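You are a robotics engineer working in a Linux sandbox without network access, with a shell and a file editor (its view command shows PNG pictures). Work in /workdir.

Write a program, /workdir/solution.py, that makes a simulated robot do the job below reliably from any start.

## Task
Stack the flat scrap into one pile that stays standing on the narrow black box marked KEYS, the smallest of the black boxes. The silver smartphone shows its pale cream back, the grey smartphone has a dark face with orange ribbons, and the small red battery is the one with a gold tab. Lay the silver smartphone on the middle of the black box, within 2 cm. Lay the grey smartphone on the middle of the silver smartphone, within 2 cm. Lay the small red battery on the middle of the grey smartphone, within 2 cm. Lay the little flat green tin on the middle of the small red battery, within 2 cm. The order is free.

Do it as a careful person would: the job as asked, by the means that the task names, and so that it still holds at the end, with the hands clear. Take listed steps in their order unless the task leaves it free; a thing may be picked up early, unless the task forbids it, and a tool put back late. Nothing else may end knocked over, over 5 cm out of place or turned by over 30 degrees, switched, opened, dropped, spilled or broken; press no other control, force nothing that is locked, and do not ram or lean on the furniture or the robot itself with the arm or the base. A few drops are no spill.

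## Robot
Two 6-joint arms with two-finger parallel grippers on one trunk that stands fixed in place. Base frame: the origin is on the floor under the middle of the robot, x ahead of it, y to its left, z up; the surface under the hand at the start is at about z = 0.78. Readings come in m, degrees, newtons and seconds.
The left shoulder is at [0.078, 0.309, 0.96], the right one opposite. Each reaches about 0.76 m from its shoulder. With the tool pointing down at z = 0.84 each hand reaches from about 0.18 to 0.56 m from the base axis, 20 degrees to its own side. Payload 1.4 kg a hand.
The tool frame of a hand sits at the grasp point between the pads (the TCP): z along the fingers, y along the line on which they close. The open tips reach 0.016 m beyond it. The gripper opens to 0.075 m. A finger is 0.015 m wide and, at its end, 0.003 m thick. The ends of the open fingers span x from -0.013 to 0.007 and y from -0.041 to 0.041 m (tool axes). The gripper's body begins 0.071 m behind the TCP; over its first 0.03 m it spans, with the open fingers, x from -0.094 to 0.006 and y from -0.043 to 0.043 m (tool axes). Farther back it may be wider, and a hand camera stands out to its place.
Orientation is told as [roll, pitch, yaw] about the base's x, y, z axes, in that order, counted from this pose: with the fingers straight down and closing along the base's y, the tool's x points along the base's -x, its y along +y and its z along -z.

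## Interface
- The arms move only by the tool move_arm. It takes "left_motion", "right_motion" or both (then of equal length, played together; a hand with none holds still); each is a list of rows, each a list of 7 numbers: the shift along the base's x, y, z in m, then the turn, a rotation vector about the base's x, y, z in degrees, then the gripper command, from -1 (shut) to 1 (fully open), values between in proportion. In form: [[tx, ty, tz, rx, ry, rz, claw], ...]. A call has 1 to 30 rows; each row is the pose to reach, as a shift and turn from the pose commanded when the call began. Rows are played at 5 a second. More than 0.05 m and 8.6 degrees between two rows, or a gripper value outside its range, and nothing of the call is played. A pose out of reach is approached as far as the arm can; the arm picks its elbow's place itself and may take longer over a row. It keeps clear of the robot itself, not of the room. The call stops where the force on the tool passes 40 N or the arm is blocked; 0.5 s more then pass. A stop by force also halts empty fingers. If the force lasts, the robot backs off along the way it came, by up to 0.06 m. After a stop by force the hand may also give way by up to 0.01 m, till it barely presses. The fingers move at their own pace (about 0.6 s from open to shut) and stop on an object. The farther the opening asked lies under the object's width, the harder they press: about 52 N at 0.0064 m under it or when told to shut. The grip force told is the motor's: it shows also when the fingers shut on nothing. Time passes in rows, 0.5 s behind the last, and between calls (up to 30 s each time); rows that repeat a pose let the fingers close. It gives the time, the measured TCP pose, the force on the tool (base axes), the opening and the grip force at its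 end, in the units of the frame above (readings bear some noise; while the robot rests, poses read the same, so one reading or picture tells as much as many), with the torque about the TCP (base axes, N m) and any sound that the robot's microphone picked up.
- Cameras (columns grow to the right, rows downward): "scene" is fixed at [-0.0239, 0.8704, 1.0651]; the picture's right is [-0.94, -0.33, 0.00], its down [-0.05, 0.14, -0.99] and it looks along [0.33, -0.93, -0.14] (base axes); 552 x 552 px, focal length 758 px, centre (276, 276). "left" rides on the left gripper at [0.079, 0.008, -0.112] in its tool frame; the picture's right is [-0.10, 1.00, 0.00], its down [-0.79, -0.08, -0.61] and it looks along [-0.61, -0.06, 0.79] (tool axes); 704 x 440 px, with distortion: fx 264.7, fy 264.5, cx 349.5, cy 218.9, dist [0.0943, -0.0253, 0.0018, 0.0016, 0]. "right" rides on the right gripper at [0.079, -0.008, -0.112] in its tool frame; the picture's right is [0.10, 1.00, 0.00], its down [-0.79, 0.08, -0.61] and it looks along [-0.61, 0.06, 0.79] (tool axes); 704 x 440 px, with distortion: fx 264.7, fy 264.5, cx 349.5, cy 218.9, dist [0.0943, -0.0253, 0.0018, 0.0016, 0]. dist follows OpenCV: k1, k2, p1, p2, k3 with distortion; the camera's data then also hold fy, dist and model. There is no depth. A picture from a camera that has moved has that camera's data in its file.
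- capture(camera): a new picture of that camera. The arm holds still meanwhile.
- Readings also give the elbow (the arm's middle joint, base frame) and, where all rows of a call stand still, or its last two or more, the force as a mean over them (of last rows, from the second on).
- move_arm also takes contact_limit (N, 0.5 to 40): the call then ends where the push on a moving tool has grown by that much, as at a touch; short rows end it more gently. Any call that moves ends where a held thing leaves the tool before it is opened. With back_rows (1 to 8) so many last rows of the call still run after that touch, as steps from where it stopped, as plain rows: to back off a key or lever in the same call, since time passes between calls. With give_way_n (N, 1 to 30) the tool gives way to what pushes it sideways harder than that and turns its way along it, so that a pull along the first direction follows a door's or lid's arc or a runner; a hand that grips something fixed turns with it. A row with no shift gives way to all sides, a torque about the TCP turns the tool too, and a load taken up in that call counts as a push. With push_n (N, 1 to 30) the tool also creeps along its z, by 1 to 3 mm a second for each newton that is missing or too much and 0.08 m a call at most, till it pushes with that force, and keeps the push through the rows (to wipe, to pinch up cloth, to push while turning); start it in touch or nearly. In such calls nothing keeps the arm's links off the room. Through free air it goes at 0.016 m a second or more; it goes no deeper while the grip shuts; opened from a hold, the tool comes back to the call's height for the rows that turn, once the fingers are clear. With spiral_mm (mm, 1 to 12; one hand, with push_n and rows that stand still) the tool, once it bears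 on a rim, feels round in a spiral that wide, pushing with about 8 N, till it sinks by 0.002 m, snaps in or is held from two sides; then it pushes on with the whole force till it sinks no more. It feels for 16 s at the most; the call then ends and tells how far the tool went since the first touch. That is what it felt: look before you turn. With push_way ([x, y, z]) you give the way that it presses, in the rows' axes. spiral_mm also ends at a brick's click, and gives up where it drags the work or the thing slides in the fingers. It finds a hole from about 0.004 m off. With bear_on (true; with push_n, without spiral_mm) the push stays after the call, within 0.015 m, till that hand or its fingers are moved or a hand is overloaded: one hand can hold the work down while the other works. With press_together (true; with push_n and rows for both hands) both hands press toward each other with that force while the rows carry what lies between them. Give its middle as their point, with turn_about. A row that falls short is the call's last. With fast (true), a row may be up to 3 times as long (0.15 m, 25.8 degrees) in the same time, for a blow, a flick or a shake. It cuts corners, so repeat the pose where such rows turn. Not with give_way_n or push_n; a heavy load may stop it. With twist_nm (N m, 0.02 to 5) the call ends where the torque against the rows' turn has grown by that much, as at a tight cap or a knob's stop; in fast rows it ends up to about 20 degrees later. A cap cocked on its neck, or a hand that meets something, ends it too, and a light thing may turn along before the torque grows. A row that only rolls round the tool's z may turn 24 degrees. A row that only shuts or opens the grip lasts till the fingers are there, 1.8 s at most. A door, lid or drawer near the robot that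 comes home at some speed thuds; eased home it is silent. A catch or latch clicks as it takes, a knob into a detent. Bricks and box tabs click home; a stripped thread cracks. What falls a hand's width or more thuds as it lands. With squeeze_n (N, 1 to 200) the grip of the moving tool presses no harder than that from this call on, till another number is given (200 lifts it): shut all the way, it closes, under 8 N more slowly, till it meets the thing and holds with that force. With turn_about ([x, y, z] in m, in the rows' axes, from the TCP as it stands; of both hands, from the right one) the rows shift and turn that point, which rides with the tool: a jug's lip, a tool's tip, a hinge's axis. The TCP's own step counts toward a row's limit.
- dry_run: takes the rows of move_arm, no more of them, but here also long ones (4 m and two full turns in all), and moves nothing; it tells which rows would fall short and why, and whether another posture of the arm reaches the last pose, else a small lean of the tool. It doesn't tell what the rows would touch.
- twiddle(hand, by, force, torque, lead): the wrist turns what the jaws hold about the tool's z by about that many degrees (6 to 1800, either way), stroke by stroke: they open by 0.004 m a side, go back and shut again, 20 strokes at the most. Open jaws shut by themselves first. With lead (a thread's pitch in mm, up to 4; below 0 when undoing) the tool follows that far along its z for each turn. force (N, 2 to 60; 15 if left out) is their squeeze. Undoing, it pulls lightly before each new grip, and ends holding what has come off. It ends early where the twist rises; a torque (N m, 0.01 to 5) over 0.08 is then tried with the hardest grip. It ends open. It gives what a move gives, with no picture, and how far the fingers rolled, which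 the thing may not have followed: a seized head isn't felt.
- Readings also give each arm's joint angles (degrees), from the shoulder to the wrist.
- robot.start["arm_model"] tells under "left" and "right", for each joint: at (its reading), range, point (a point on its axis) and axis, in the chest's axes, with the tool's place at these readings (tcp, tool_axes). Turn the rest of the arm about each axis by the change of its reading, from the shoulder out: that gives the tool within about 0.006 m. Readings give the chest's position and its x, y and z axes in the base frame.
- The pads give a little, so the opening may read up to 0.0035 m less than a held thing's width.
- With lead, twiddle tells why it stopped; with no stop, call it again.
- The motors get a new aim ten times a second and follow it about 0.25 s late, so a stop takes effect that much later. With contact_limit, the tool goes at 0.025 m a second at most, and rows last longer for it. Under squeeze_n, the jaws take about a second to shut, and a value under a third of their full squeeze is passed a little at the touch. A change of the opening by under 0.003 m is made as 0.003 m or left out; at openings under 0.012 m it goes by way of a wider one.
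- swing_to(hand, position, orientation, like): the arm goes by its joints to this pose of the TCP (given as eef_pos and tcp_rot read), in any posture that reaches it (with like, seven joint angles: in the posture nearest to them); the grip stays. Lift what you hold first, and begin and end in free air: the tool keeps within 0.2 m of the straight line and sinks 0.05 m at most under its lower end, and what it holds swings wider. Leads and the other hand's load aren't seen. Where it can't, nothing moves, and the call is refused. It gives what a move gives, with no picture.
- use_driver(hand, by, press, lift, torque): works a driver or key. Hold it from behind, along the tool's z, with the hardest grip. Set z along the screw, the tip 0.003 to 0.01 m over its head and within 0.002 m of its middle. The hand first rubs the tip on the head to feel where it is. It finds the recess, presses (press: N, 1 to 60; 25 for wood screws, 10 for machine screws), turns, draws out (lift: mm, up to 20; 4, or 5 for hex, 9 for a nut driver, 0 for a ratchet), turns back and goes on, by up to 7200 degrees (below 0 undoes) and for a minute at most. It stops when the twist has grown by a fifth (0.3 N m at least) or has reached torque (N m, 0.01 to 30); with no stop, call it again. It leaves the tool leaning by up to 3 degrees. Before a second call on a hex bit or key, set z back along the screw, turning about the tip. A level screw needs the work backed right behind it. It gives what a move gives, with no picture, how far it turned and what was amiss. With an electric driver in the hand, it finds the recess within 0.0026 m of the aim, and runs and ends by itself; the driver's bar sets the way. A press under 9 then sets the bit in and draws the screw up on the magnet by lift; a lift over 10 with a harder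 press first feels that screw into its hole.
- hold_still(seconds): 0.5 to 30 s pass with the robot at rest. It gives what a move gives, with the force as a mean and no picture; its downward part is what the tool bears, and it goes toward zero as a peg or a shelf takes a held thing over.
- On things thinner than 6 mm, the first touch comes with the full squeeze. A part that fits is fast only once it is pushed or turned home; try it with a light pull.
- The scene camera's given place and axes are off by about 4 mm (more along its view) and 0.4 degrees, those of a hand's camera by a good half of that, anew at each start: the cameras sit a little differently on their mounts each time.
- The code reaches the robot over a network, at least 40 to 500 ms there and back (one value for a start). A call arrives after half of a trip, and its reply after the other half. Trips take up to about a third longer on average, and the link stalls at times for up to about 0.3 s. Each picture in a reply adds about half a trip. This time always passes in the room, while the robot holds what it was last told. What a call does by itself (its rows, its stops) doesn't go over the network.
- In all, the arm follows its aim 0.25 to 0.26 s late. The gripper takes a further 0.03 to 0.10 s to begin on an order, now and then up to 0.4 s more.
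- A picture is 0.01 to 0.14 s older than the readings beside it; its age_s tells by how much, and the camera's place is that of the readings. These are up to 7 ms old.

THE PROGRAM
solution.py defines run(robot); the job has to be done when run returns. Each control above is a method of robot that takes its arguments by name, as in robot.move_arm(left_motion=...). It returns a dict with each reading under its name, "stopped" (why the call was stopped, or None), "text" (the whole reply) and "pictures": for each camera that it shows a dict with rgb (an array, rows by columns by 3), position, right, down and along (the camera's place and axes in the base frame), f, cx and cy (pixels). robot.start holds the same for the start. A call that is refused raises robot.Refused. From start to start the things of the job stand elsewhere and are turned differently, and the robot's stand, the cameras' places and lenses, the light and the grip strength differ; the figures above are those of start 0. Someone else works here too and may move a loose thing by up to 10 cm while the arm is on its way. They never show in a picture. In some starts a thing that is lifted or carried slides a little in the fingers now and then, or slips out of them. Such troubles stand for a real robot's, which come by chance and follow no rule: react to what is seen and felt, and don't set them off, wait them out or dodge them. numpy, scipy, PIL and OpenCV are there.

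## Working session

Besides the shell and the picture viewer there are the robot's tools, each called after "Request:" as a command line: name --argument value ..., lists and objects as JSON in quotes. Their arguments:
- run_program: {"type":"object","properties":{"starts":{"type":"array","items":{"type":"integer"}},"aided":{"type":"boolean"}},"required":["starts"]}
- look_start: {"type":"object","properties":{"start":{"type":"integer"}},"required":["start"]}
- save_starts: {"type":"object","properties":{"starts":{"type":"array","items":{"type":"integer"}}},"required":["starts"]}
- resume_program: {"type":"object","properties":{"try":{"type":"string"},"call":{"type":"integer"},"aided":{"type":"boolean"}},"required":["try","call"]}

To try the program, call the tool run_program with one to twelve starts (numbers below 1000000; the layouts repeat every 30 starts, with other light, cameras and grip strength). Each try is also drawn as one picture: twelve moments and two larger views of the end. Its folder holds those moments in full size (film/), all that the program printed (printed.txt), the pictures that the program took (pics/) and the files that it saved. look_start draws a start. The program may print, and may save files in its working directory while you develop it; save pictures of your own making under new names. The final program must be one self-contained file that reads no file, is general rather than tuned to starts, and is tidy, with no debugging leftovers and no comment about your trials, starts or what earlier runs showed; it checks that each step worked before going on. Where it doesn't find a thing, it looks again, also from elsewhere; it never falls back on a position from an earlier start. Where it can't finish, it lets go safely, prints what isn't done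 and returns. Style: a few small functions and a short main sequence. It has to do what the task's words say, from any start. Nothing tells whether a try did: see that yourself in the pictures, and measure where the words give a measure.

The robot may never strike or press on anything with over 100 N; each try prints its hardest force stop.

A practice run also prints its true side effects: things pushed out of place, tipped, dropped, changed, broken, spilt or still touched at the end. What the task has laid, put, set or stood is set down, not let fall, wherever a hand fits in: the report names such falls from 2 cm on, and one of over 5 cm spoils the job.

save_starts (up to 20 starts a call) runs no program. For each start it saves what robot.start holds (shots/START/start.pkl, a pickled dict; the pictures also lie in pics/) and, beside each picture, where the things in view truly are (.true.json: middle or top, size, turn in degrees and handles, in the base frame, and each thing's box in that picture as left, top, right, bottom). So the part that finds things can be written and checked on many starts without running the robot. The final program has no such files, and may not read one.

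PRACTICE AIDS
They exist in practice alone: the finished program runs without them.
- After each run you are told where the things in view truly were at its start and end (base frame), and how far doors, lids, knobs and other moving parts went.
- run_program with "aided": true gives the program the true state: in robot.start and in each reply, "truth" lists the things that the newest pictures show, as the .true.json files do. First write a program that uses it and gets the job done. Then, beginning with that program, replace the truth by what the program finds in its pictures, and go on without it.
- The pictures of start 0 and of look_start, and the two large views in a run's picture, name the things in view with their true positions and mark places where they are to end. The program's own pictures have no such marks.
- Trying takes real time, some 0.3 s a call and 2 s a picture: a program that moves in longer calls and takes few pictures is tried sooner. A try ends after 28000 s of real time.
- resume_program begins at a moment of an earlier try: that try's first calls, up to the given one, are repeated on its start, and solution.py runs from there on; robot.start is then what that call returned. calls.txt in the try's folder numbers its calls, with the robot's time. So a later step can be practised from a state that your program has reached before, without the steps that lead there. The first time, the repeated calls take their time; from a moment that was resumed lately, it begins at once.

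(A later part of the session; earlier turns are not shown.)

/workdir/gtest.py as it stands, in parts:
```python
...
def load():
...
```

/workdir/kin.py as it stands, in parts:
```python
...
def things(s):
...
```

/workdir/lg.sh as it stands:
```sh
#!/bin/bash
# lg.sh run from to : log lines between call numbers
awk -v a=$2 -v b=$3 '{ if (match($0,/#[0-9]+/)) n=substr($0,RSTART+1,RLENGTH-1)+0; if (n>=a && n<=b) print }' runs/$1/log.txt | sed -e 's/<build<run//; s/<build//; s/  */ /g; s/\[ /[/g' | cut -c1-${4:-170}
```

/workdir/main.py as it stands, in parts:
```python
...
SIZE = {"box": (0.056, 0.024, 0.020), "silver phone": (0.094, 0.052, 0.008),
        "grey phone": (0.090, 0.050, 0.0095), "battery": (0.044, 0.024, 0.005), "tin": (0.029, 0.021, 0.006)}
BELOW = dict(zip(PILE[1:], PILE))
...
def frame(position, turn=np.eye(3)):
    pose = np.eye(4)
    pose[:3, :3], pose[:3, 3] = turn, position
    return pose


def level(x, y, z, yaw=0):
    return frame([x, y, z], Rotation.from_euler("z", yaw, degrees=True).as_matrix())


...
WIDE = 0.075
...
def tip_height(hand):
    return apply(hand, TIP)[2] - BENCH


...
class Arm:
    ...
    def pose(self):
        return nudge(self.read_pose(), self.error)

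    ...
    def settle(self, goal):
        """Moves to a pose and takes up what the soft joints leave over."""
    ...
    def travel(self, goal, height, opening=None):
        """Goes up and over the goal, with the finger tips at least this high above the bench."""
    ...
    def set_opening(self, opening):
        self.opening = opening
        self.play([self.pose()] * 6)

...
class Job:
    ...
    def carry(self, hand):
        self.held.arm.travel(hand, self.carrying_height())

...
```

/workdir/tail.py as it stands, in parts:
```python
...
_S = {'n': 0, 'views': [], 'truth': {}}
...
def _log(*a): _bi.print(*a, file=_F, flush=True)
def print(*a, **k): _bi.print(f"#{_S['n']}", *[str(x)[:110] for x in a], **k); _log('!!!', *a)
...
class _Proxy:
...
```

```bash
cd /workdir && cat > fault.py <<'E'

# ======== fault injection (aided practice only) ========
_BOXES = @BOXES@
_FAULTS = @FAULTS@
_place = Job.place
def _fplace(self, goal):
    name, arm = self.held.name, self.held.arm
    f = _S.get('fault', {})
    if name not in f or goal[2, 3] < 0.8: return _place(self, goal)
    dx, dy, h, *on = f.pop(name)
    if on: goal = frame(self.things[on[0]][:3, 3] + [0, 0, SIZE[name][2]], goal[:3, :3])
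    base = self.things[on[0] if on else BELOW[name]]
    hand = level(*(base[:2, :2] @ [dx / 1e3, dy / 1e3]), h / 1e3) @ goal @ self.held.pose
    self.carry(hand); arm.settle(hand); arm.set_opening(WIDE); arm.travel(None, tip_height(arm.pose()) + 0.04)
    print('INJECTED', name, dx, dy, h, on)
    arm.set_opening(0)
Job.place = _fplace
_surv = Job.survey
def _fsurv(self, shift):
    try: _surv(self, shift)
    finally:
        for n, t in _S['truth'].items(): _log('TRUE', n, t)
Job.survey = _fsurv
_cap = _Proxy.__getattr__
def _fget(s, k):
    f = _cap(s, k)
    def g(**a):
        r = f(**a)
        for t in r.get('truth') or []:
            if t['name'] in ('old smartphone', 'spares box', 'small scrap battery', 'solder wick tin', 'phone display'):
                _S['truth'][t['name'] + str(round(max(t['size']), 3))] = (np.array(t['centre']) * 1e3, *[(k, v) for k, v in t.items() if k not in ('name', 'centre', 'size', 'box', 'handles')])
        return r
    return g
_Proxy.__getattr__ = _fget
_run2 = run
def run(robot):
    b = [t['centre'][:2] for t in robot.start['truth'] if t['name'] == 'spares box']
    k = min(_BOXES, key=lambda k: np.linalg.norm(np.subtract(_BOXES[k], b[0])))
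    _S['fault'] = dict(_FAULTS.get(k, {}))
    _run2(robot)
E
cat > mkfault.py <<'E'
import kin,sys
F=eval(sys.argv[1])
B={s:kin.things(s)['box']['centre'][:2] for s in F}
open('solution.py','w').write(open('main.py').read()+open('tail.py').read()+open('fault.py').read().replace('@BOXES@',repr(B)).replace('@FAULTS@',repr(F)))
E
python - <<'E'
import json,pickle
print([t for t in json.load(open('/workdir/shots/0/pics/000_right.true.json'))['things'] if 'box' in t['name']][:1])
for s in (0,4,8,9,10,11,14,15):
    print(s,[c for c in('left','right','scene') if any(t['name']=='spares box' for t in json.load(open(f'/workdir/shots/{s}/pics/000_{c}.true.json'))['things'])])
E
python mkfault.py '{0:{"silver phone":(35,0,15)},4:{"silver phone":(0,20,15)},8:{"grey phone":(0,30,15)},9:{"battery":(-24,10,22),"tin":(0,18,15)},10:{"silver phone":(10,15,20,"tin")},11:{"grey phone":(15,10,20,"battery")}}'
```

```text
[{'name': 'spares box', 'centre': [0.29, -0.064, 0.79], 'size': [0.056, 0.024, 0.02], 'yaw': -162.0, 'tilt': 0, 'foot_top_z': [0.78, 0.8], 'box': [486, 12, 536, 97]}]
0 ['left', 'right', 'scene']
4 ['left', 'right', 'scene']
8 ['left', 'right', 'scene']
9 ['left', 'right', 'scene']
10 ['left', 'right', 'scene']
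11 ['left', 'right', 'scene']
14 ['left', 'right', 'scene']
15 ['left', 'right', 'scene']
```

Request:
run_program --starts '[0,4,8,9,10,11]' --aided true

```text
start 0: the program ran to its end; ended at 862 s after 401 calls; force stops 0; side effects: stack phone is still touched; stack phone was dropped, not set down; picture: runs/016_start0/film.png
truly, at the start (base frame, m): old smartphone middle [0.424, 0.093, 0.784], turned -90.0 degrees; spares box middle [0.29, -0.064, 0.79], turned -162.0 degrees; old smartphone middle [0.32, -0.17, 0.783], turned -90.0 degrees; small scrap battery middle [0.417, -0.003, 0.782], turned -90.0 degrees; solder wick tin middle [0.46, -0.043, 0.783], turned 133.0 degrees; phone display middle [0.32, -0.168, 0.795], turned -93.0 degrees; iron cord middle [0.552, -0.302, 0.786]; SIM adapter middle [0.632, -0.277, 0.781], turned 4.0 degrees; station heat knob middle [0.649, -0.286, 0.807], turned to -120.0 degrees (shut -120.0, open 120.0); charging socket middle [0.555, 0.045, 0.781], turned -80.0 degrees; plastic card middle [0.665, -0.244, 0.78], turned -178.0 degrees; station power switch middle [0.685, -0.27, 0.813], turned to -10.0 degrees (shut -10.0, open 10.0); sticker film middle [0.678, -0.197, 0.781], turned -166.0 degrees; card reader middle [0.601, 0.318, 0.784], turned -178.0 degrees; charging socket middle [0.545, 0.226, 0.781], turned -40.0 degrees; SIM adapter middle [0.696, -0.154, 0.78], turned -147.0 degrees
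truly, at the end (base frame, m): spares box middle [0.303, -0.065, 0.79], turned -162.0 degrees; old smartphone middle [0.32, -0.17, 0.783], turned -90.0 degrees; small scrap battery middle [0.417, -0.003, 0.782], turned -90.0 degrees; solder wick tin middle [0.46, -0.043, 0.783], turned 133.0 degrees; phone display middle [0.32, -0.168, 0.795], turned -93.0 degrees; masking tape roll middle [0.618, 0.349, 0.928], turned 0.0 degrees; soldering iron middle [0.565, -0.574, 0.811], turned 0.0 degrees; iron cord middle [0.552, -0.302, 0.786]; iron rest middle [0.565, -0.565, 0.8], turned -90.0 degrees; charging socket middle [0.545, 0.226, 0.781], turned -40.0 degrees; speaker board middle [0.525, -0.7, 0.781], turned -90.0 degrees; flux syringe middle [0.628, 0.242, 0.789], turned -155.0 degrees; station heat knob middle [0.649, -0.286, 0.807], turned to -120.0 degrees (shut -120.0, open 120.0); SIM adapter middle [0.632, -0.277, 0.781], turned 4.0 degrees
truly, parts that move: station heat knob turns from -120 (shut) to 120 (open) degrees: -120 at the start, -120 to -120 on the way, -120 at the end; station power switch turns from -10 (shut) to 10 (open) degrees: -10 at the start, -10 to -10 on the way, -10 at the end
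#65 INJECTED silver phone 35 0 15 []
#66 Setback: the left hand is empty.
#92 Setback: the silver phone isn't seen.
#114 Setback: the silver phone isn't seen.
#136 Setback: the silver phone isn't seen.
#158 Setback: the silver phone isn't seen.
#180 Setback: the silver phone isn't seen.
#202 Setback: the silver phone isn't seen.
#224 Setback: the silver phone isn't seen.
#246 Setback: the silver phone isn't seen.
#268 Setback: the silver phone isn't seen.
#290 Setback: the silver phone isn't seen.
#313 Setback: the silver phone isn't seen.
#335 Setback: the silver phone isn't seen.
#357 Setback: the silver phone isn't seen.
#379 Setback: the silver phone isn't seen.
#401 Setback: the silver phone isn't seen.
#401
  Not done: the pile is unchecked or lacks these things:
  silver phone
  grey phone
  battery
  tin

start 4: the program ran to its end; ended at 724 s after 467 calls; force stops 0; side effects: none; picture: runs/016_start4/film.png
truly, at the start (base frame, m): old smartphone middle [0.489, 0.2, 0.784], turned -90.0 degrees; spares box middle [0.411, -0.059, 0.79], turned 29.0 degrees; old smartphone middle [0.42, -0.17, 0.783], turned -90.0 degrees; small scrap battery middle [0.418, 0.041, 0.782], turned -90.0 degrees; solder wick tin middle [0.496, -0.197, 0.783], turned 144.0 degrees; phone display middle [0.42, -0.168, 0.795], turned -93.0 degrees; iron cord middle [0.652, -0.302, 0.786]; charging socket middle [0.655, 0.045, 0.781], turned -80.0 degrees
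truly, at the end (base frame, m): old smartphone middle [0.418, -0.069, 0.804], turned -136.0 degrees; spares box middle [0.419, -0.066, 0.79], turned 44.0 degrees; old smartphone middle [0.421, -0.069, 0.811], turned -138.0 degrees; small scrap battery middle [0.41, -0.077, 0.82], turned 118.0 degrees; solder wick tin middle [0.411, -0.076, 0.826], turned -165.0 degrees; phone display middle [0.422, -0.067, 0.823], turned -139.0 degrees; soldering iron middle [0.665, -0.574, 0.811], turned 0.0 degrees; iron cord middle [0.652, -0.302, 0.786]
truly, parts that move: station heat knob turns from -120 (shut) to 120 (open) degrees: -120 at the start, -120 to -120 on the way, -120 at the end; station power switch turns from -10 (shut) to 10 (open) degrees: -10 at the start, -10 to -10 on the way, -10 at the end
#62 INJECTED silver phone 0 20 15 []
#63 Setback: the left hand is empty.
#107 Setback: something is in the fingers' way.
#355 Setback: the tin has moved.
#467 The pile stands.

start 8: the program ran to its end; ended at 1572 s after 789 calls; force stops 0; side effects: stack display on the floor; stack display was pushed out of place; stack display was dropped, not set down; picture: runs/016_start8/film.png
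truly, at the start (base frame, m): old smartphone middle [0.524, 0.101, 0.784], turned -90.0 degrees; spares box middle [0.354, -0.054, 0.79], turned -140.0 degrees; old smartphone middle [0.37, -0.17, 0.783], turned -90.0 degrees; small scrap battery middle [0.505, 0.008, 0.782], turned -90.0 degrees; solder wick tin middle [0.46, -0.125, 0.783], turned 114.0 degrees; phone display middle [0.37, -0.168, 0.795], turned -93.0 degrees; iron cord middle [0.602, -0.302, 0.786]; SIM adapter middle [0.682, -0.277, 0.781], turned 4.0 degrees; masking tape roll middle [0.668, 0.349, 0.928], turned 0.0 degrees; plastic card middle [0.715, -0.244, 0.78], turned -178.0 degrees; sticker film middle [0.728, -0.197, 0.781], turned -166.0 degrees; charging socket middle [0.595, 0.226, 0.781], turned -40.0 degrees; station power switch middle [0.735, -0.27, 0.813], turned to -10.0 degrees (shut -10.0, open 10.0); card reader middle [0.651, 0.318, 0.784], turned -178.0 degrees; SIM adapter middle [0.746, -0.154, 0.78], turned -147.0 degrees; USB cable plug middle [0.668, 0.228, 0.898], turned -92.0 degrees
truly, at the end (base frame, m): old smartphone middle [0.35, -0.047, 0.794], turned 34.0 degrees; spares box middle [0.37, -0.075, 0.79], turned -146.0 degrees; old smartphone middle [0.321, -0.007, 0.783], turned -146.0 degrees; small scrap battery middle [0.505, 0.008, 0.782], turned -90.0 degrees; solder wick tin middle [0.46, -0.125, 0.783], turned 114.0 degrees; iron cord middle [0.602, -0.302, 0.786]; soldering iron middle [0.615, -0.574, 0.811], turned 0.0 degrees; iron rest middle [0.615, -0.565, 0.8], turned -90.0 degrees; card reader middle [0.651, 0.318, 0.784], turned -178.0 degrees; USB cable plug middle [0.668, 0.228, 0.898], turned -92.0 degrees; USB cable middle [0.67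, 0.232, 1.118]
truly, parts that move: station power switch turns from -10 (shut) to 10 (open) degrees: -10 at the start, -10 to -10 on the way, -10 at the end; station heat knob turns from -120 (shut) to 120 (open) degrees: -120 at the start, -120 to -120 on the way, -120 at the end
#54 Setback: the left arm stopped: stopped in row 7 (left hand): the held thing left the tool; the commanded pose 
#193 INJECTED grey phone 0 30 15 []
#194 Setback: the right hand is empty.
#236 Setback: something is in the fingers' way.
#274 Setback: something is in the fingers' way.
#320 Setback: something is in the fingers' way.
#364 Setback: something is in the fingers' way.
#404 Setback: something is in the fingers' way.
#449 Setback: something is in the fingers' way.
#493 Setback: something is in the fingers' way.
#538 Setback: something is in the fingers' way.
#575 Setback: something is in the fingers' way.
#615 Setback: something is in the fingers' way.
#654 Setback: something is in the fingers' way.
#697 Setback: something is in the fingers' way.
#741 Setback: something is in the fingers' way.
#785 Setback: something is in the fingers' way.
#789
  Not done: the pile is unchecked or lacks these things:
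  silver phone
  grey phone
  battery
  tin

start 9: the program ran to its end; ended at 1389 s after 539 calls; force stops 0; side effects: none; picture: runs/016_start9/film.png
truly, at the start (base frame, m): old smartphone middle [0.48, 0.217, 0.784], turned -90.0 degrees; spares box middle [0.37, 0.028, 0.79], turned 61.0 degrees; old smartphone middle [0.37, -0.12, 0.783], turned -90.0 degrees; small scrap battery middle [0.495, 0.123, 0.782], turned -90.0 degrees; solder wick tin middle [0.465, -0.106, 0.783], turned -16.0 degrees; phone display middle [0.37, -0.118, 0.795], turned -93.0 degrees; masking tape roll middle [0.668, 0.399, 0.928], turned 0.0 degrees; card reader middle [0.651, 0.368, 0.784], turned -178.0 degrees; iron cord middle [0.602, -0.252, 0.786]
truly, at the end (base frame, m): old smartphone middle [0.37, 0.03, 0.804], turned -119.0 degrees; spares box middle [0.371, 0.028, 0.79], turned 61.0 degrees; old smartphone middle [0.369, 0.028, 0.811], turned -121.0 degrees; small scrap battery middle [0.382, 0.036, 0.834], turned -59.0 degrees; solder wick tin middle [0.465, -0.106, 0.783], turned -16.0 degrees; soldering iron middle [0.615, -0.524, 0.811], turned 0.0 degrees; masking tape roll middle [0.668, 0.399, 0.928], turned 0.0 degrees; iron rest middle [0.615, -0.515, 0.8], turned -90.0 degrees; iron cord middle [0.602, -0.252, 0.786]; phone display middle [0.37, 0.03, 0.823], turned -122.0 degrees
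truly, parts that move: station heat knob turns from -120 (shut) to 120 (open) degrees: -120 at the start, -120 to -120 on the way, -120 at the end; station power switch turns from -10 (shut) to 10 (open) degrees: -10 at the start, -10 to -10 on the way, -10 at the end
#204 INJECTED battery -24 10 22 []
#205 Setback: the left hand is empty.
#230 Setback: the box isn't seen.
#252 Setback: the box isn't seen.
#274 Setback: the box isn't seen.
#296 Setback: the box isn't seen.
#319 Setback: the box isn't seen.
#341 Setback: the box isn't seen.
#363 Setback: the box isn't seen.
#385 Setback: the box isn't seen.
#407 Setback: the box isn't seen.
#429 Setback: the box isn't seen.
#451 Setback: the box isn't seen.
#473 Setback: the box isn't seen.
#495 Setback: the box isn't seen.
#517 Setback: the box isn't seen.
#539 Setback: the box isn't seen.
#539
  Not done: the pile is unchecked or lacks these things:
  box
  silver phone
  grey phone
  battery
  tin

start 10: the program ran to its end; ended at 2409 s after 1407 calls; force stops 0; side effects: stack display was pushed out of place; picture: runs/016_start10/film.png
truly, at the start (base frame, m): old smartphone middle [0.413, 0.103, 0.784], turned -90.0 degrees; spares box middle [0.341, -0.065, 0.79], turned 83.0 degrees; old smartphone middle [0.37, -0.17, 0.783], turned -90.0 degrees; small scrap battery middle [0.362, 0.068, 0.782], turned -90.0 degrees; solder wick tin middle [0.495, -0.129, 0.783], turned -170.0 degrees; phone display middle [0.37, -0.168, 0.795], turned -93.0 degrees; masking tape roll middle [0.668, 0.349, 0.928], turned 0.0 degrees; iron cord middle [0.602, -0.302, 0.786]; card reader middle [0.651, 0.318, 0.784], turned -178.0 degrees; USB cable plug middle [0.668, 0.228, 0.898], turned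 -92.0 degrees
truly, at the end (base frame, m): old smartphone middle [0.341, -0.066, 0.804], turned -97.0 degrees; spares box middle [0.341, -0.065, 0.79], turned 83.0 degrees; old smartphone middle [0.369, -0.17, 0.783], turned -90.0 degrees; small scrap battery middle [0.362, 0.068, 0.782], turned -90.0 degrees; solder wick tin middle [0.495, -0.129, 0.783], turned -170.0 degrees; masking tape roll middle [0.668, 0.349, 0.928], turned 0.0 degrees; soldering iron middle [0.615, -0.574, 0.811], turned 0.0 degrees; iron cord middle [0.602, -0.302, 0.786]; iron rest middle [0.615, -0.565, 0.8], turned -90.0 degrees; card reader middle [0.651, 0.318, 0.784], turned -178.0 degrees; speaker board middle [0.575, -0.7, 0.781], turned -90.0 degrees
truly, parts that move: station heat knob turns from -120 (shut) to 120 (open) degrees: -120 at the start, -120 to -120 on the way, -120 at the end; station power switch turns from -10 (shut) to 10 (open) degrees: -10 at the start, -10 to -10 on the way, -10 at the end
#53 Setback: the left arm stopped: stopped in row 8 (left hand): the held thing left the tool; the commanded pose 
#121 INJECTED silver phone 10 15 20 ['tin']
#122 Setback: the left hand is empty.
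#177 Setback: the right arm stopped: stopped in row 5 (right hand): the held thing left the tool; the commanded pos
#320 Setback: the grey phone doesn't come to rest at the right height.
#434 Setback: the grey phone doesn't come to rest at the right height.
#544 Setback: the grey phone doesn't come to rest at the right height.
#663 Setback: the grey phone doesn't come to rest at the right height.
#774 Setback: the grey phone doesn't come to rest at the right height.
#859 Setback: something is in the fingers' way.
#906 Setback: something is in the fingers' way.
#954 Setback: something is in the fingers' way.
#1002 Setback: something is in the fingers' way.
#1085 Setback: the grey phone doesn't come to rest at the right height.
#1195 Setback: the grey phone doesn't come to rest at the right height.
#1289 Setback: the right arm stopped: stopped in row 6 (right hand): the held thing left the tool; the commanded pos
#1363 Setback: the grey phone doesn't come to rest at the right height.
#1407
  Not done: the pile is unchecked or lacks these things:
  grey phone
  battery
  tin

start 11: the program ran to its end; ended at 7660 s after 5509 calls; force stops 0; side effects: spares box tipped; spares box was pushed out of place; picture: runs/016_start11/film.png
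truly, at the start (base frame, m): old smartphone middle [0.426, 0.225, 0.784], turned -90.0 degrees; spares box middle [0.331, -0.028, 0.79], turned -52.0 degrees; old smartphone middle [0.37, -0.12, 0.783], turned -90.0 degrees; small scrap battery middle [0.506, 0.066, 0.782], turned -90.0 degrees; solder wick tin middle [0.467, -0.023, 0.783], turned -89.0 degrees; phone display middle [0.37, -0.118, 0.795], turned -93.0 degrees; charging socket middle [0.605, 0.095, 0.781], turned -80.0 degrees; USB cable plug middle [0.668, 0.278, 0.898], turned -92.0 degrees; iron cord middle [0.602, -0.252, 0.786]; USB cable plug middle [0.689, 0.281, 0.863], turned -100.0 degrees; USB cable middle [0.67, 0.282, 1.118]; masking tape roll middle [0.668, 0.399, 0.928], turned 0.0 degrees; flux syringe middle [0.678, 0.292, 0.789], turned -155.0 degrees; USB cable middle [0.689, 0.288, 1.101]; card reader middle [0.651, 0.368, 0.784], turned -178.0 degrees; USB cable plug middle [0.71, 0.268, 0.859], turned -90.0 degrees
truly, at the end (base frame, m): old smartphone middle [0.365, 0.004, 0.784], turned -44.0 degrees; spares box middle [0.335, -0.025, 0.792], turned -45.0 degrees; old smartphone middle [0.357, -0.146, 0.783], turned 133.0 degrees; small scrap battery middle [0.506, 0.066, 0.782], turned -90.0 degrees; solder wick tin middle [0.324, 0.073, 0.783], turned 0.0 degrees; phone display middle [0.359, -0.148, 0.795], turned 131.0 degrees; soldering iron middle [0.615, -0.524, 0.811], turned 0.0 degrees; masking tape roll middle [0.668, 0.399, 0.928], turned 0.0 degrees; iron cord middle [0.602, -0.252, 0.786]; iron rest middle [0.615, -0.515, 0.8], turned -90.0 degrees; USB cable plug middle [0.668, 0.278, 0.898], turned -92.0 degrees; card reader middle [0.651, 0.368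, 0.784], turned -178.0 degrees; speaker board middle [0.575, -0.65, 0.781], turned -90.0 degrees; USB cable middle [0.689, 0.288, 1.101]; USB cable plug middle [0.689, 0.281, 0.863], turned -100.0 degrees
truly, parts that move: station heat knob turns from -120 (shut) to 120 (open) degrees: -120 at the start, -120 to -120 on the way, -120 at the end; station power switch turns from -10 (shut) to 10 (open) degrees: -10 at the start, -10 to -10 on the way, -10 at the end
hing moved.
#629 via bench: tin
#696 via bench: tin
#754 via bench: tin
#814 via bench: tin
#875 via bench: tin
#939 via bench: tin
#1007 via bench: tin
#1067 via bench: tin
#1131 via bench: tin
#1186 via bench: tin
#1272 via bench: tin
#1331 via bench: tin
#1397 via bench: tin
#1467 via bench: tin
#1528 via bench: tin
#1584 via bench: tin
#1643 via bench: tin
#1698 via bench: tin
#1767 via bench: tin
#1828 via bench: tin
#1911 via bench: tin
#1973 via bench: tin
#2038 via bench: tin
#2085 Setback: the tin doesn't come to rest at the right height.
#2148 via bench: tin
#2209 via bench: tin
#2264 via bench: tin
#2323 via bench: tin
#2326 Setback: a move was refused: row 1 steps farther than a row can; nothing moved.
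#2350 via bench: tin
#2418 via bench: tin
#2487 via bench: tin
#2535 Setback: the tin doesn't come to rest at the right height.
#2593 via bench: tin
#2657 via bench: tin
#2722 via bench: tin
#2774 via bench: tin
#2831 via bench: tin
#2895 via bench: tin
#2898 Setback: a move was refused: row 1 steps farther than a row can; nothing moved.
#2921 via bench: tin
#2975 via bench: tin
#3034 via bench: tin
#3091 via bench: tin
#3155 via bench: tin
#3214 via bench: tin
#3278 via bench: tin
#3298 Setback: something is in the fingers' way.
#3323 via bench: tin
#3381 via bench: tin
#3439 via bench: tin
#3501 via bench: tin
#3563 via bench: tin
#3622 via bench: tin
#3676 via bench: tin
#3713 Setback: a move was refused: row 1 steps farther than a row can; nothing moved.
#3772 via bench: tin
#3831 via bench: tin
#3896 via bench: tin
#3957 via bench: tin
#4013 via bench: tin
#4074 via bench: tin
#4140 via bench: tin
#4206 via bench: tin
#4209 Setback: a move was refused: row 1 steps farther than a row can; nothing moved.
#4234 via bench: tin
#4293 via bench: tin
#4353 via bench: tin
#4416 via bench: tin
#4483 via bench: tin
#4504 Setback: something is in the fingers' way.
#4527 via bench: tin
#4588 via bench: tin
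#4653 via bench: tin
#4706 via bench: tin
#4763 via bench: tin
#4829 via bench: tin
#4832 Setback: a move was refused: row 1 steps farther than a row can; nothing moved.
#4856 via bench: tin
#4913 via bench: tin
#4973 via bench: tin
#5030 via bench: tin
#5091 via bench: tin
#5150 via bench: tin
#5211 via bench: tin
#5268 via bench: tin
#5334 via bench: tin
#5395 via bench: tin
#5485 via bench: tin
#5506 Setback: something is in the fingers' way.
#5509
  Not done: the pile is unchecked or lacks these things:
  silver phone
  grey phone
  battery
  tin
```

```bash
cd /workdir && ./lg.sh 016_start10 160 330 200 | grep -E "FOUND|TRUE|PLAN|FIT pick|watch|!!!|set_opening|carry|guess" | grep -v -E "^(left|right)_" | cut -c1-175 | head -50
```

```text
 #167 t333.6 r set_opening<pick n6 ask[0. 0. 0.] got[-0.8 0.1 -0.2] rot[0. 0.2 0. ] z-0.2 F[-1.2, -0.4, 3.4] o0.0513 g53.2
 FIT pick silver phone s=0.92 own[0. 0.5 0. 0. 0. 0.3] at[419. -75.2 788. -96.1 0. 0. ]
 FIT locate<watch_hold<aim silver phone s=0.91 own[0.1 -0.1 0. -0. -0. 0.2] at[419.9 -75.2 798.4 -95.9 0.1 0.1]
 #177 t345.8 r move<travel<carry n5 ask[0. 0. 33.5] got[-1.1 -0.6 34.3] rot[-0.1 0.1 0.1] z44.8 F[0.1, 0.2, -0.2] o0.0 g27.2 clock: 345.8
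!!! Setback: the right arm stopped: stopped in row 5 (right hand): the held thing left the tool; the commanded pose is now the measured one.
FOUND box [340.1 -65.2 800. 83.8 0. 0. ]
FOUND silver phone [415.3 -77.4 788. -96.7 0. 0. ]
FOUND grey phone [370.5 -171.5 789.5 -89.8 0. 0. ]
FOUND battery [360.4 68.3 785. -89.8 0. 0. ]
FOUND tin [495.3 -128.6 786. -169.2 0. 0. ]
TRUE old smartphone0.094 (array([416., -78., 784.]), ('yaw', -97.0), ('tilt', 0), ('foot_top_z', [0.78, 0.788]))
TRUE spares box0.056 (array([341., -65., 790.]), ('yaw', 83.0), ('tilt', 0), ('foot_top_z', [0.78, 0.8]))
TRUE old smartphone0.09 (array([370., -170., 783.]), ('yaw', -90.0), ('tilt', 0), ('foot_top_z', [0.78, 0.787]))
TRUE small scrap battery0.044 (array([362., 68., 782.]), ('yaw', -90.0), ('tilt', 0), ('foot_top_z', [0.78, 0.785]))
TRUE solder wick tin0.029 (array([495., -129., 783.]), ('yaw', -170.0), ('tilt', 0), ('foot_top_z', [0.78, 0.786]))
TRUE phone display0.085 (array([370., -168., 795.]), ('yaw', -93.0), ('tilt', 0), ('foot_top_z', [0.787, 0.804]))
PLAN silver phone right [180. 0. 0.] open 0.074 strain [-0.2 -0.5 -5.6 -3.4] [-1. -0.8 -4.7 -3.8] to [340.1 -65.2 808. -96.2 0. 0. ] cpu 0.1
 #223 t430.5 r set_opening<pick n6 ask[0. 0. 0.] got[-0.1 -0.3 0. ] rot[0. 0. 0.] z0.0 F[0.5, 1.1, 2.6] o0.0513 g52.9
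 FIT pick silver phone s=0.91 own[-0. 0.1 0. 0. 0. 0.2] at[415.6 -77.7 788. -96.6 0. 0. ]
 FIT locate<watch_hold<aim silver phone s=0.91 own[0.2 -0.2 0. -0. 0. 0.4] at[415.9 -78.2 796.4 -96.2 0.1 -0.1]
 #232 t441.1 r move<travel<carry n5 ask[0. 0. 36.] got[-0.5 -0.1 34.2] rot[-0.3 0.3 0.1] z42.3 F[0.9, 1.4, -2.3] o0.0513 g52.7
 #233 t442.7 r move<travel<carry n4 ask[-0.3 43.1 1.7] got[2.3 43.9 12.5] rot[0.8 -0.8 -0.3] z54.6 F[-2.6, -3.8, -1.5] o0.0513 g53.5
 FIT locate<watch_hold<aim silver phone s=0.92 own[0. -0.1 0. 0. -0. 0.2] at[417.9 -35.4 843.2 -96.5 0.9 0.7]
 guess box s=0.65 at[340.4 -66. 800. 83.4 0. 0. ]
 guess box s=0.57 at[340.3 -66. 800. -96.9 0. 0. ]
 #236 t448.6 r move<travel<carry n6 ask[-77.4 -30.5 -10.9] got[-77.1 -31.1 -16.8] rot[-0.6 0.6 0.1] z38.2 F[3.3, 3.3, -1.5] o0.0513 g52.4
 FIT locate<watch_hold<place silver phone s=0.87 own[0.1 0.1 -0. -0. 0. -0.1] at[340.4 -66.3 828.9 -96.6 0. -0. ]
 FIT locate<watch_hold<place silver phone s=0.88 own[-0. -0.1 0. 0. -0. 0.2] at[339.9 -66.3 821.6 -96.5 0.1 0.1]
 #263 t481.4 r set_opening<let_go<place n6 ask[0. 0. 0.] got[-1.4 -0.1 0.1] rot[-0.3 0.1 0.1] z21.6 F[-0.2, 0.0, -1.7] o0.0653 g0.1
PLAN grey phone right [180. 0. 0.] open 0.072 strain [-2. -1.3 -3.7 -2.4] [-1.1 -0.7 -4.7 -3.9] to [340.3 -66.3 817.5 -97.1 0. 0. ] cpu 0.1
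 #291 t518.1 r set_opening<pick n6 ask[0. 0. 0.] got[-0.1 -0.1 -0.1] rot[0. 0.1 -0.1] z-0.1 F[-3.7, -0.9, 1.2] o0.0492 g52.7
 FIT pick grey phone s=0.79 own[-0.1 -0.7 0. 0. 0. 2. ] at[369.3 -170.6 789.5 -87.9 0. 0. ]
 FIT locate<watch_hold<aim grey phone s=0.64 own[8.8 0.4 0. -0. 0. -0.2] at[371.7 -178.5 801.2 -88.1 0.1 0.3]
 FIT locate<watch_hold<aim grey phone s=0.79 own[-7.9 -0.5 -8.4 1.3 -0.1 1.2] at[371. -170.6 792.8 -87. 0. 1.7]
 #299 t528.3 r move<travel<carry n5 ask[0. 0. 36.1] got[-1.1 -0.8 35. ] rot[-0. 0.2 0. ] z46.9 F[-1.3, -0.6, -3.0] o0.0478 g52.4
 #300 t530.7 r move<travel<carry n8 ask[61.5 113. 1.1] got[64.5 113.5 8.7] rot[0.5 -1.2 -0.1] z55.5 F[-5.4, -4.9, -0.9] o0.0478 g52.9
 FIT locate<watch_hold<aim grey phone s=0.65 own[-1. 0. -0. 0. 0. -0.2] at[433.2 -64.1 844.4 -97.3 0.5 1.1]
 FIT locate<watch_hold<aim grey phone s=0.81 own[-6. -0.5 -7.3 2.5 0. 1.1] at[433.6 -58. 837.2 -96.2 0.6 3.6]
 #303 t535.5 r move<travel<carry n6 ask[-92.3 -8.4 -7.3] got[-90.7 -9.6 -13.4] rot[-1.2 0.5 0.2] z42.0 F[4.2, 2.5, -0.7] o0.0478 g53.1
 FIT locate<watch_hold<place grey phone s=0.77 own[-0. -0.1 0. 0. -0. -0.2] at[340. -66.1 836.1 -97.6 0.1 -0.1]
 FIT locate<watch_hold<place grey phone s=0.78 own[-0. 0. -0. 0. -0. 0.] at[339.5 -65.8 832.1 -97.3 0.3 0.1]
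!!! Setback: the grey phone doesn't come to rest at the right height.
 #322 t558.4 r move<travel<carry n3 ask[0. 0. 18.1] got[-5.2 -4.1 5. ] rot[-1.4 1.4 0.1] z35.1 F[-0.3, -0.2, -2.1] o0.0478 g53.0
 #323 t559.8 r move<travel<carry n3 ask[5.2 4.1 13.1] got[5.6 4.8 12.8] rot[-0.3 0.2 0.1] z47.7 F[-3.1, -1.7, -2.3] o0.0478 g53.0
 #324 t563.8 r move<travel<carry n16 ask[47.5 29. 0.1] got[49.7 32.1 9.8] rot[0.6 -0.8 0.4] z57.4 F[0.0, 0.2, 0.5] o0.0478 g52.4
 #325 t567.8 r move<travel<carry n16 ask[45.4 26. -9.5] got[45.3 25.8 -11.3] rot[1.6 0.9 -0.1] z46.4 F[6.6, 4.3, 1.0] o0.0478 g53.0
```

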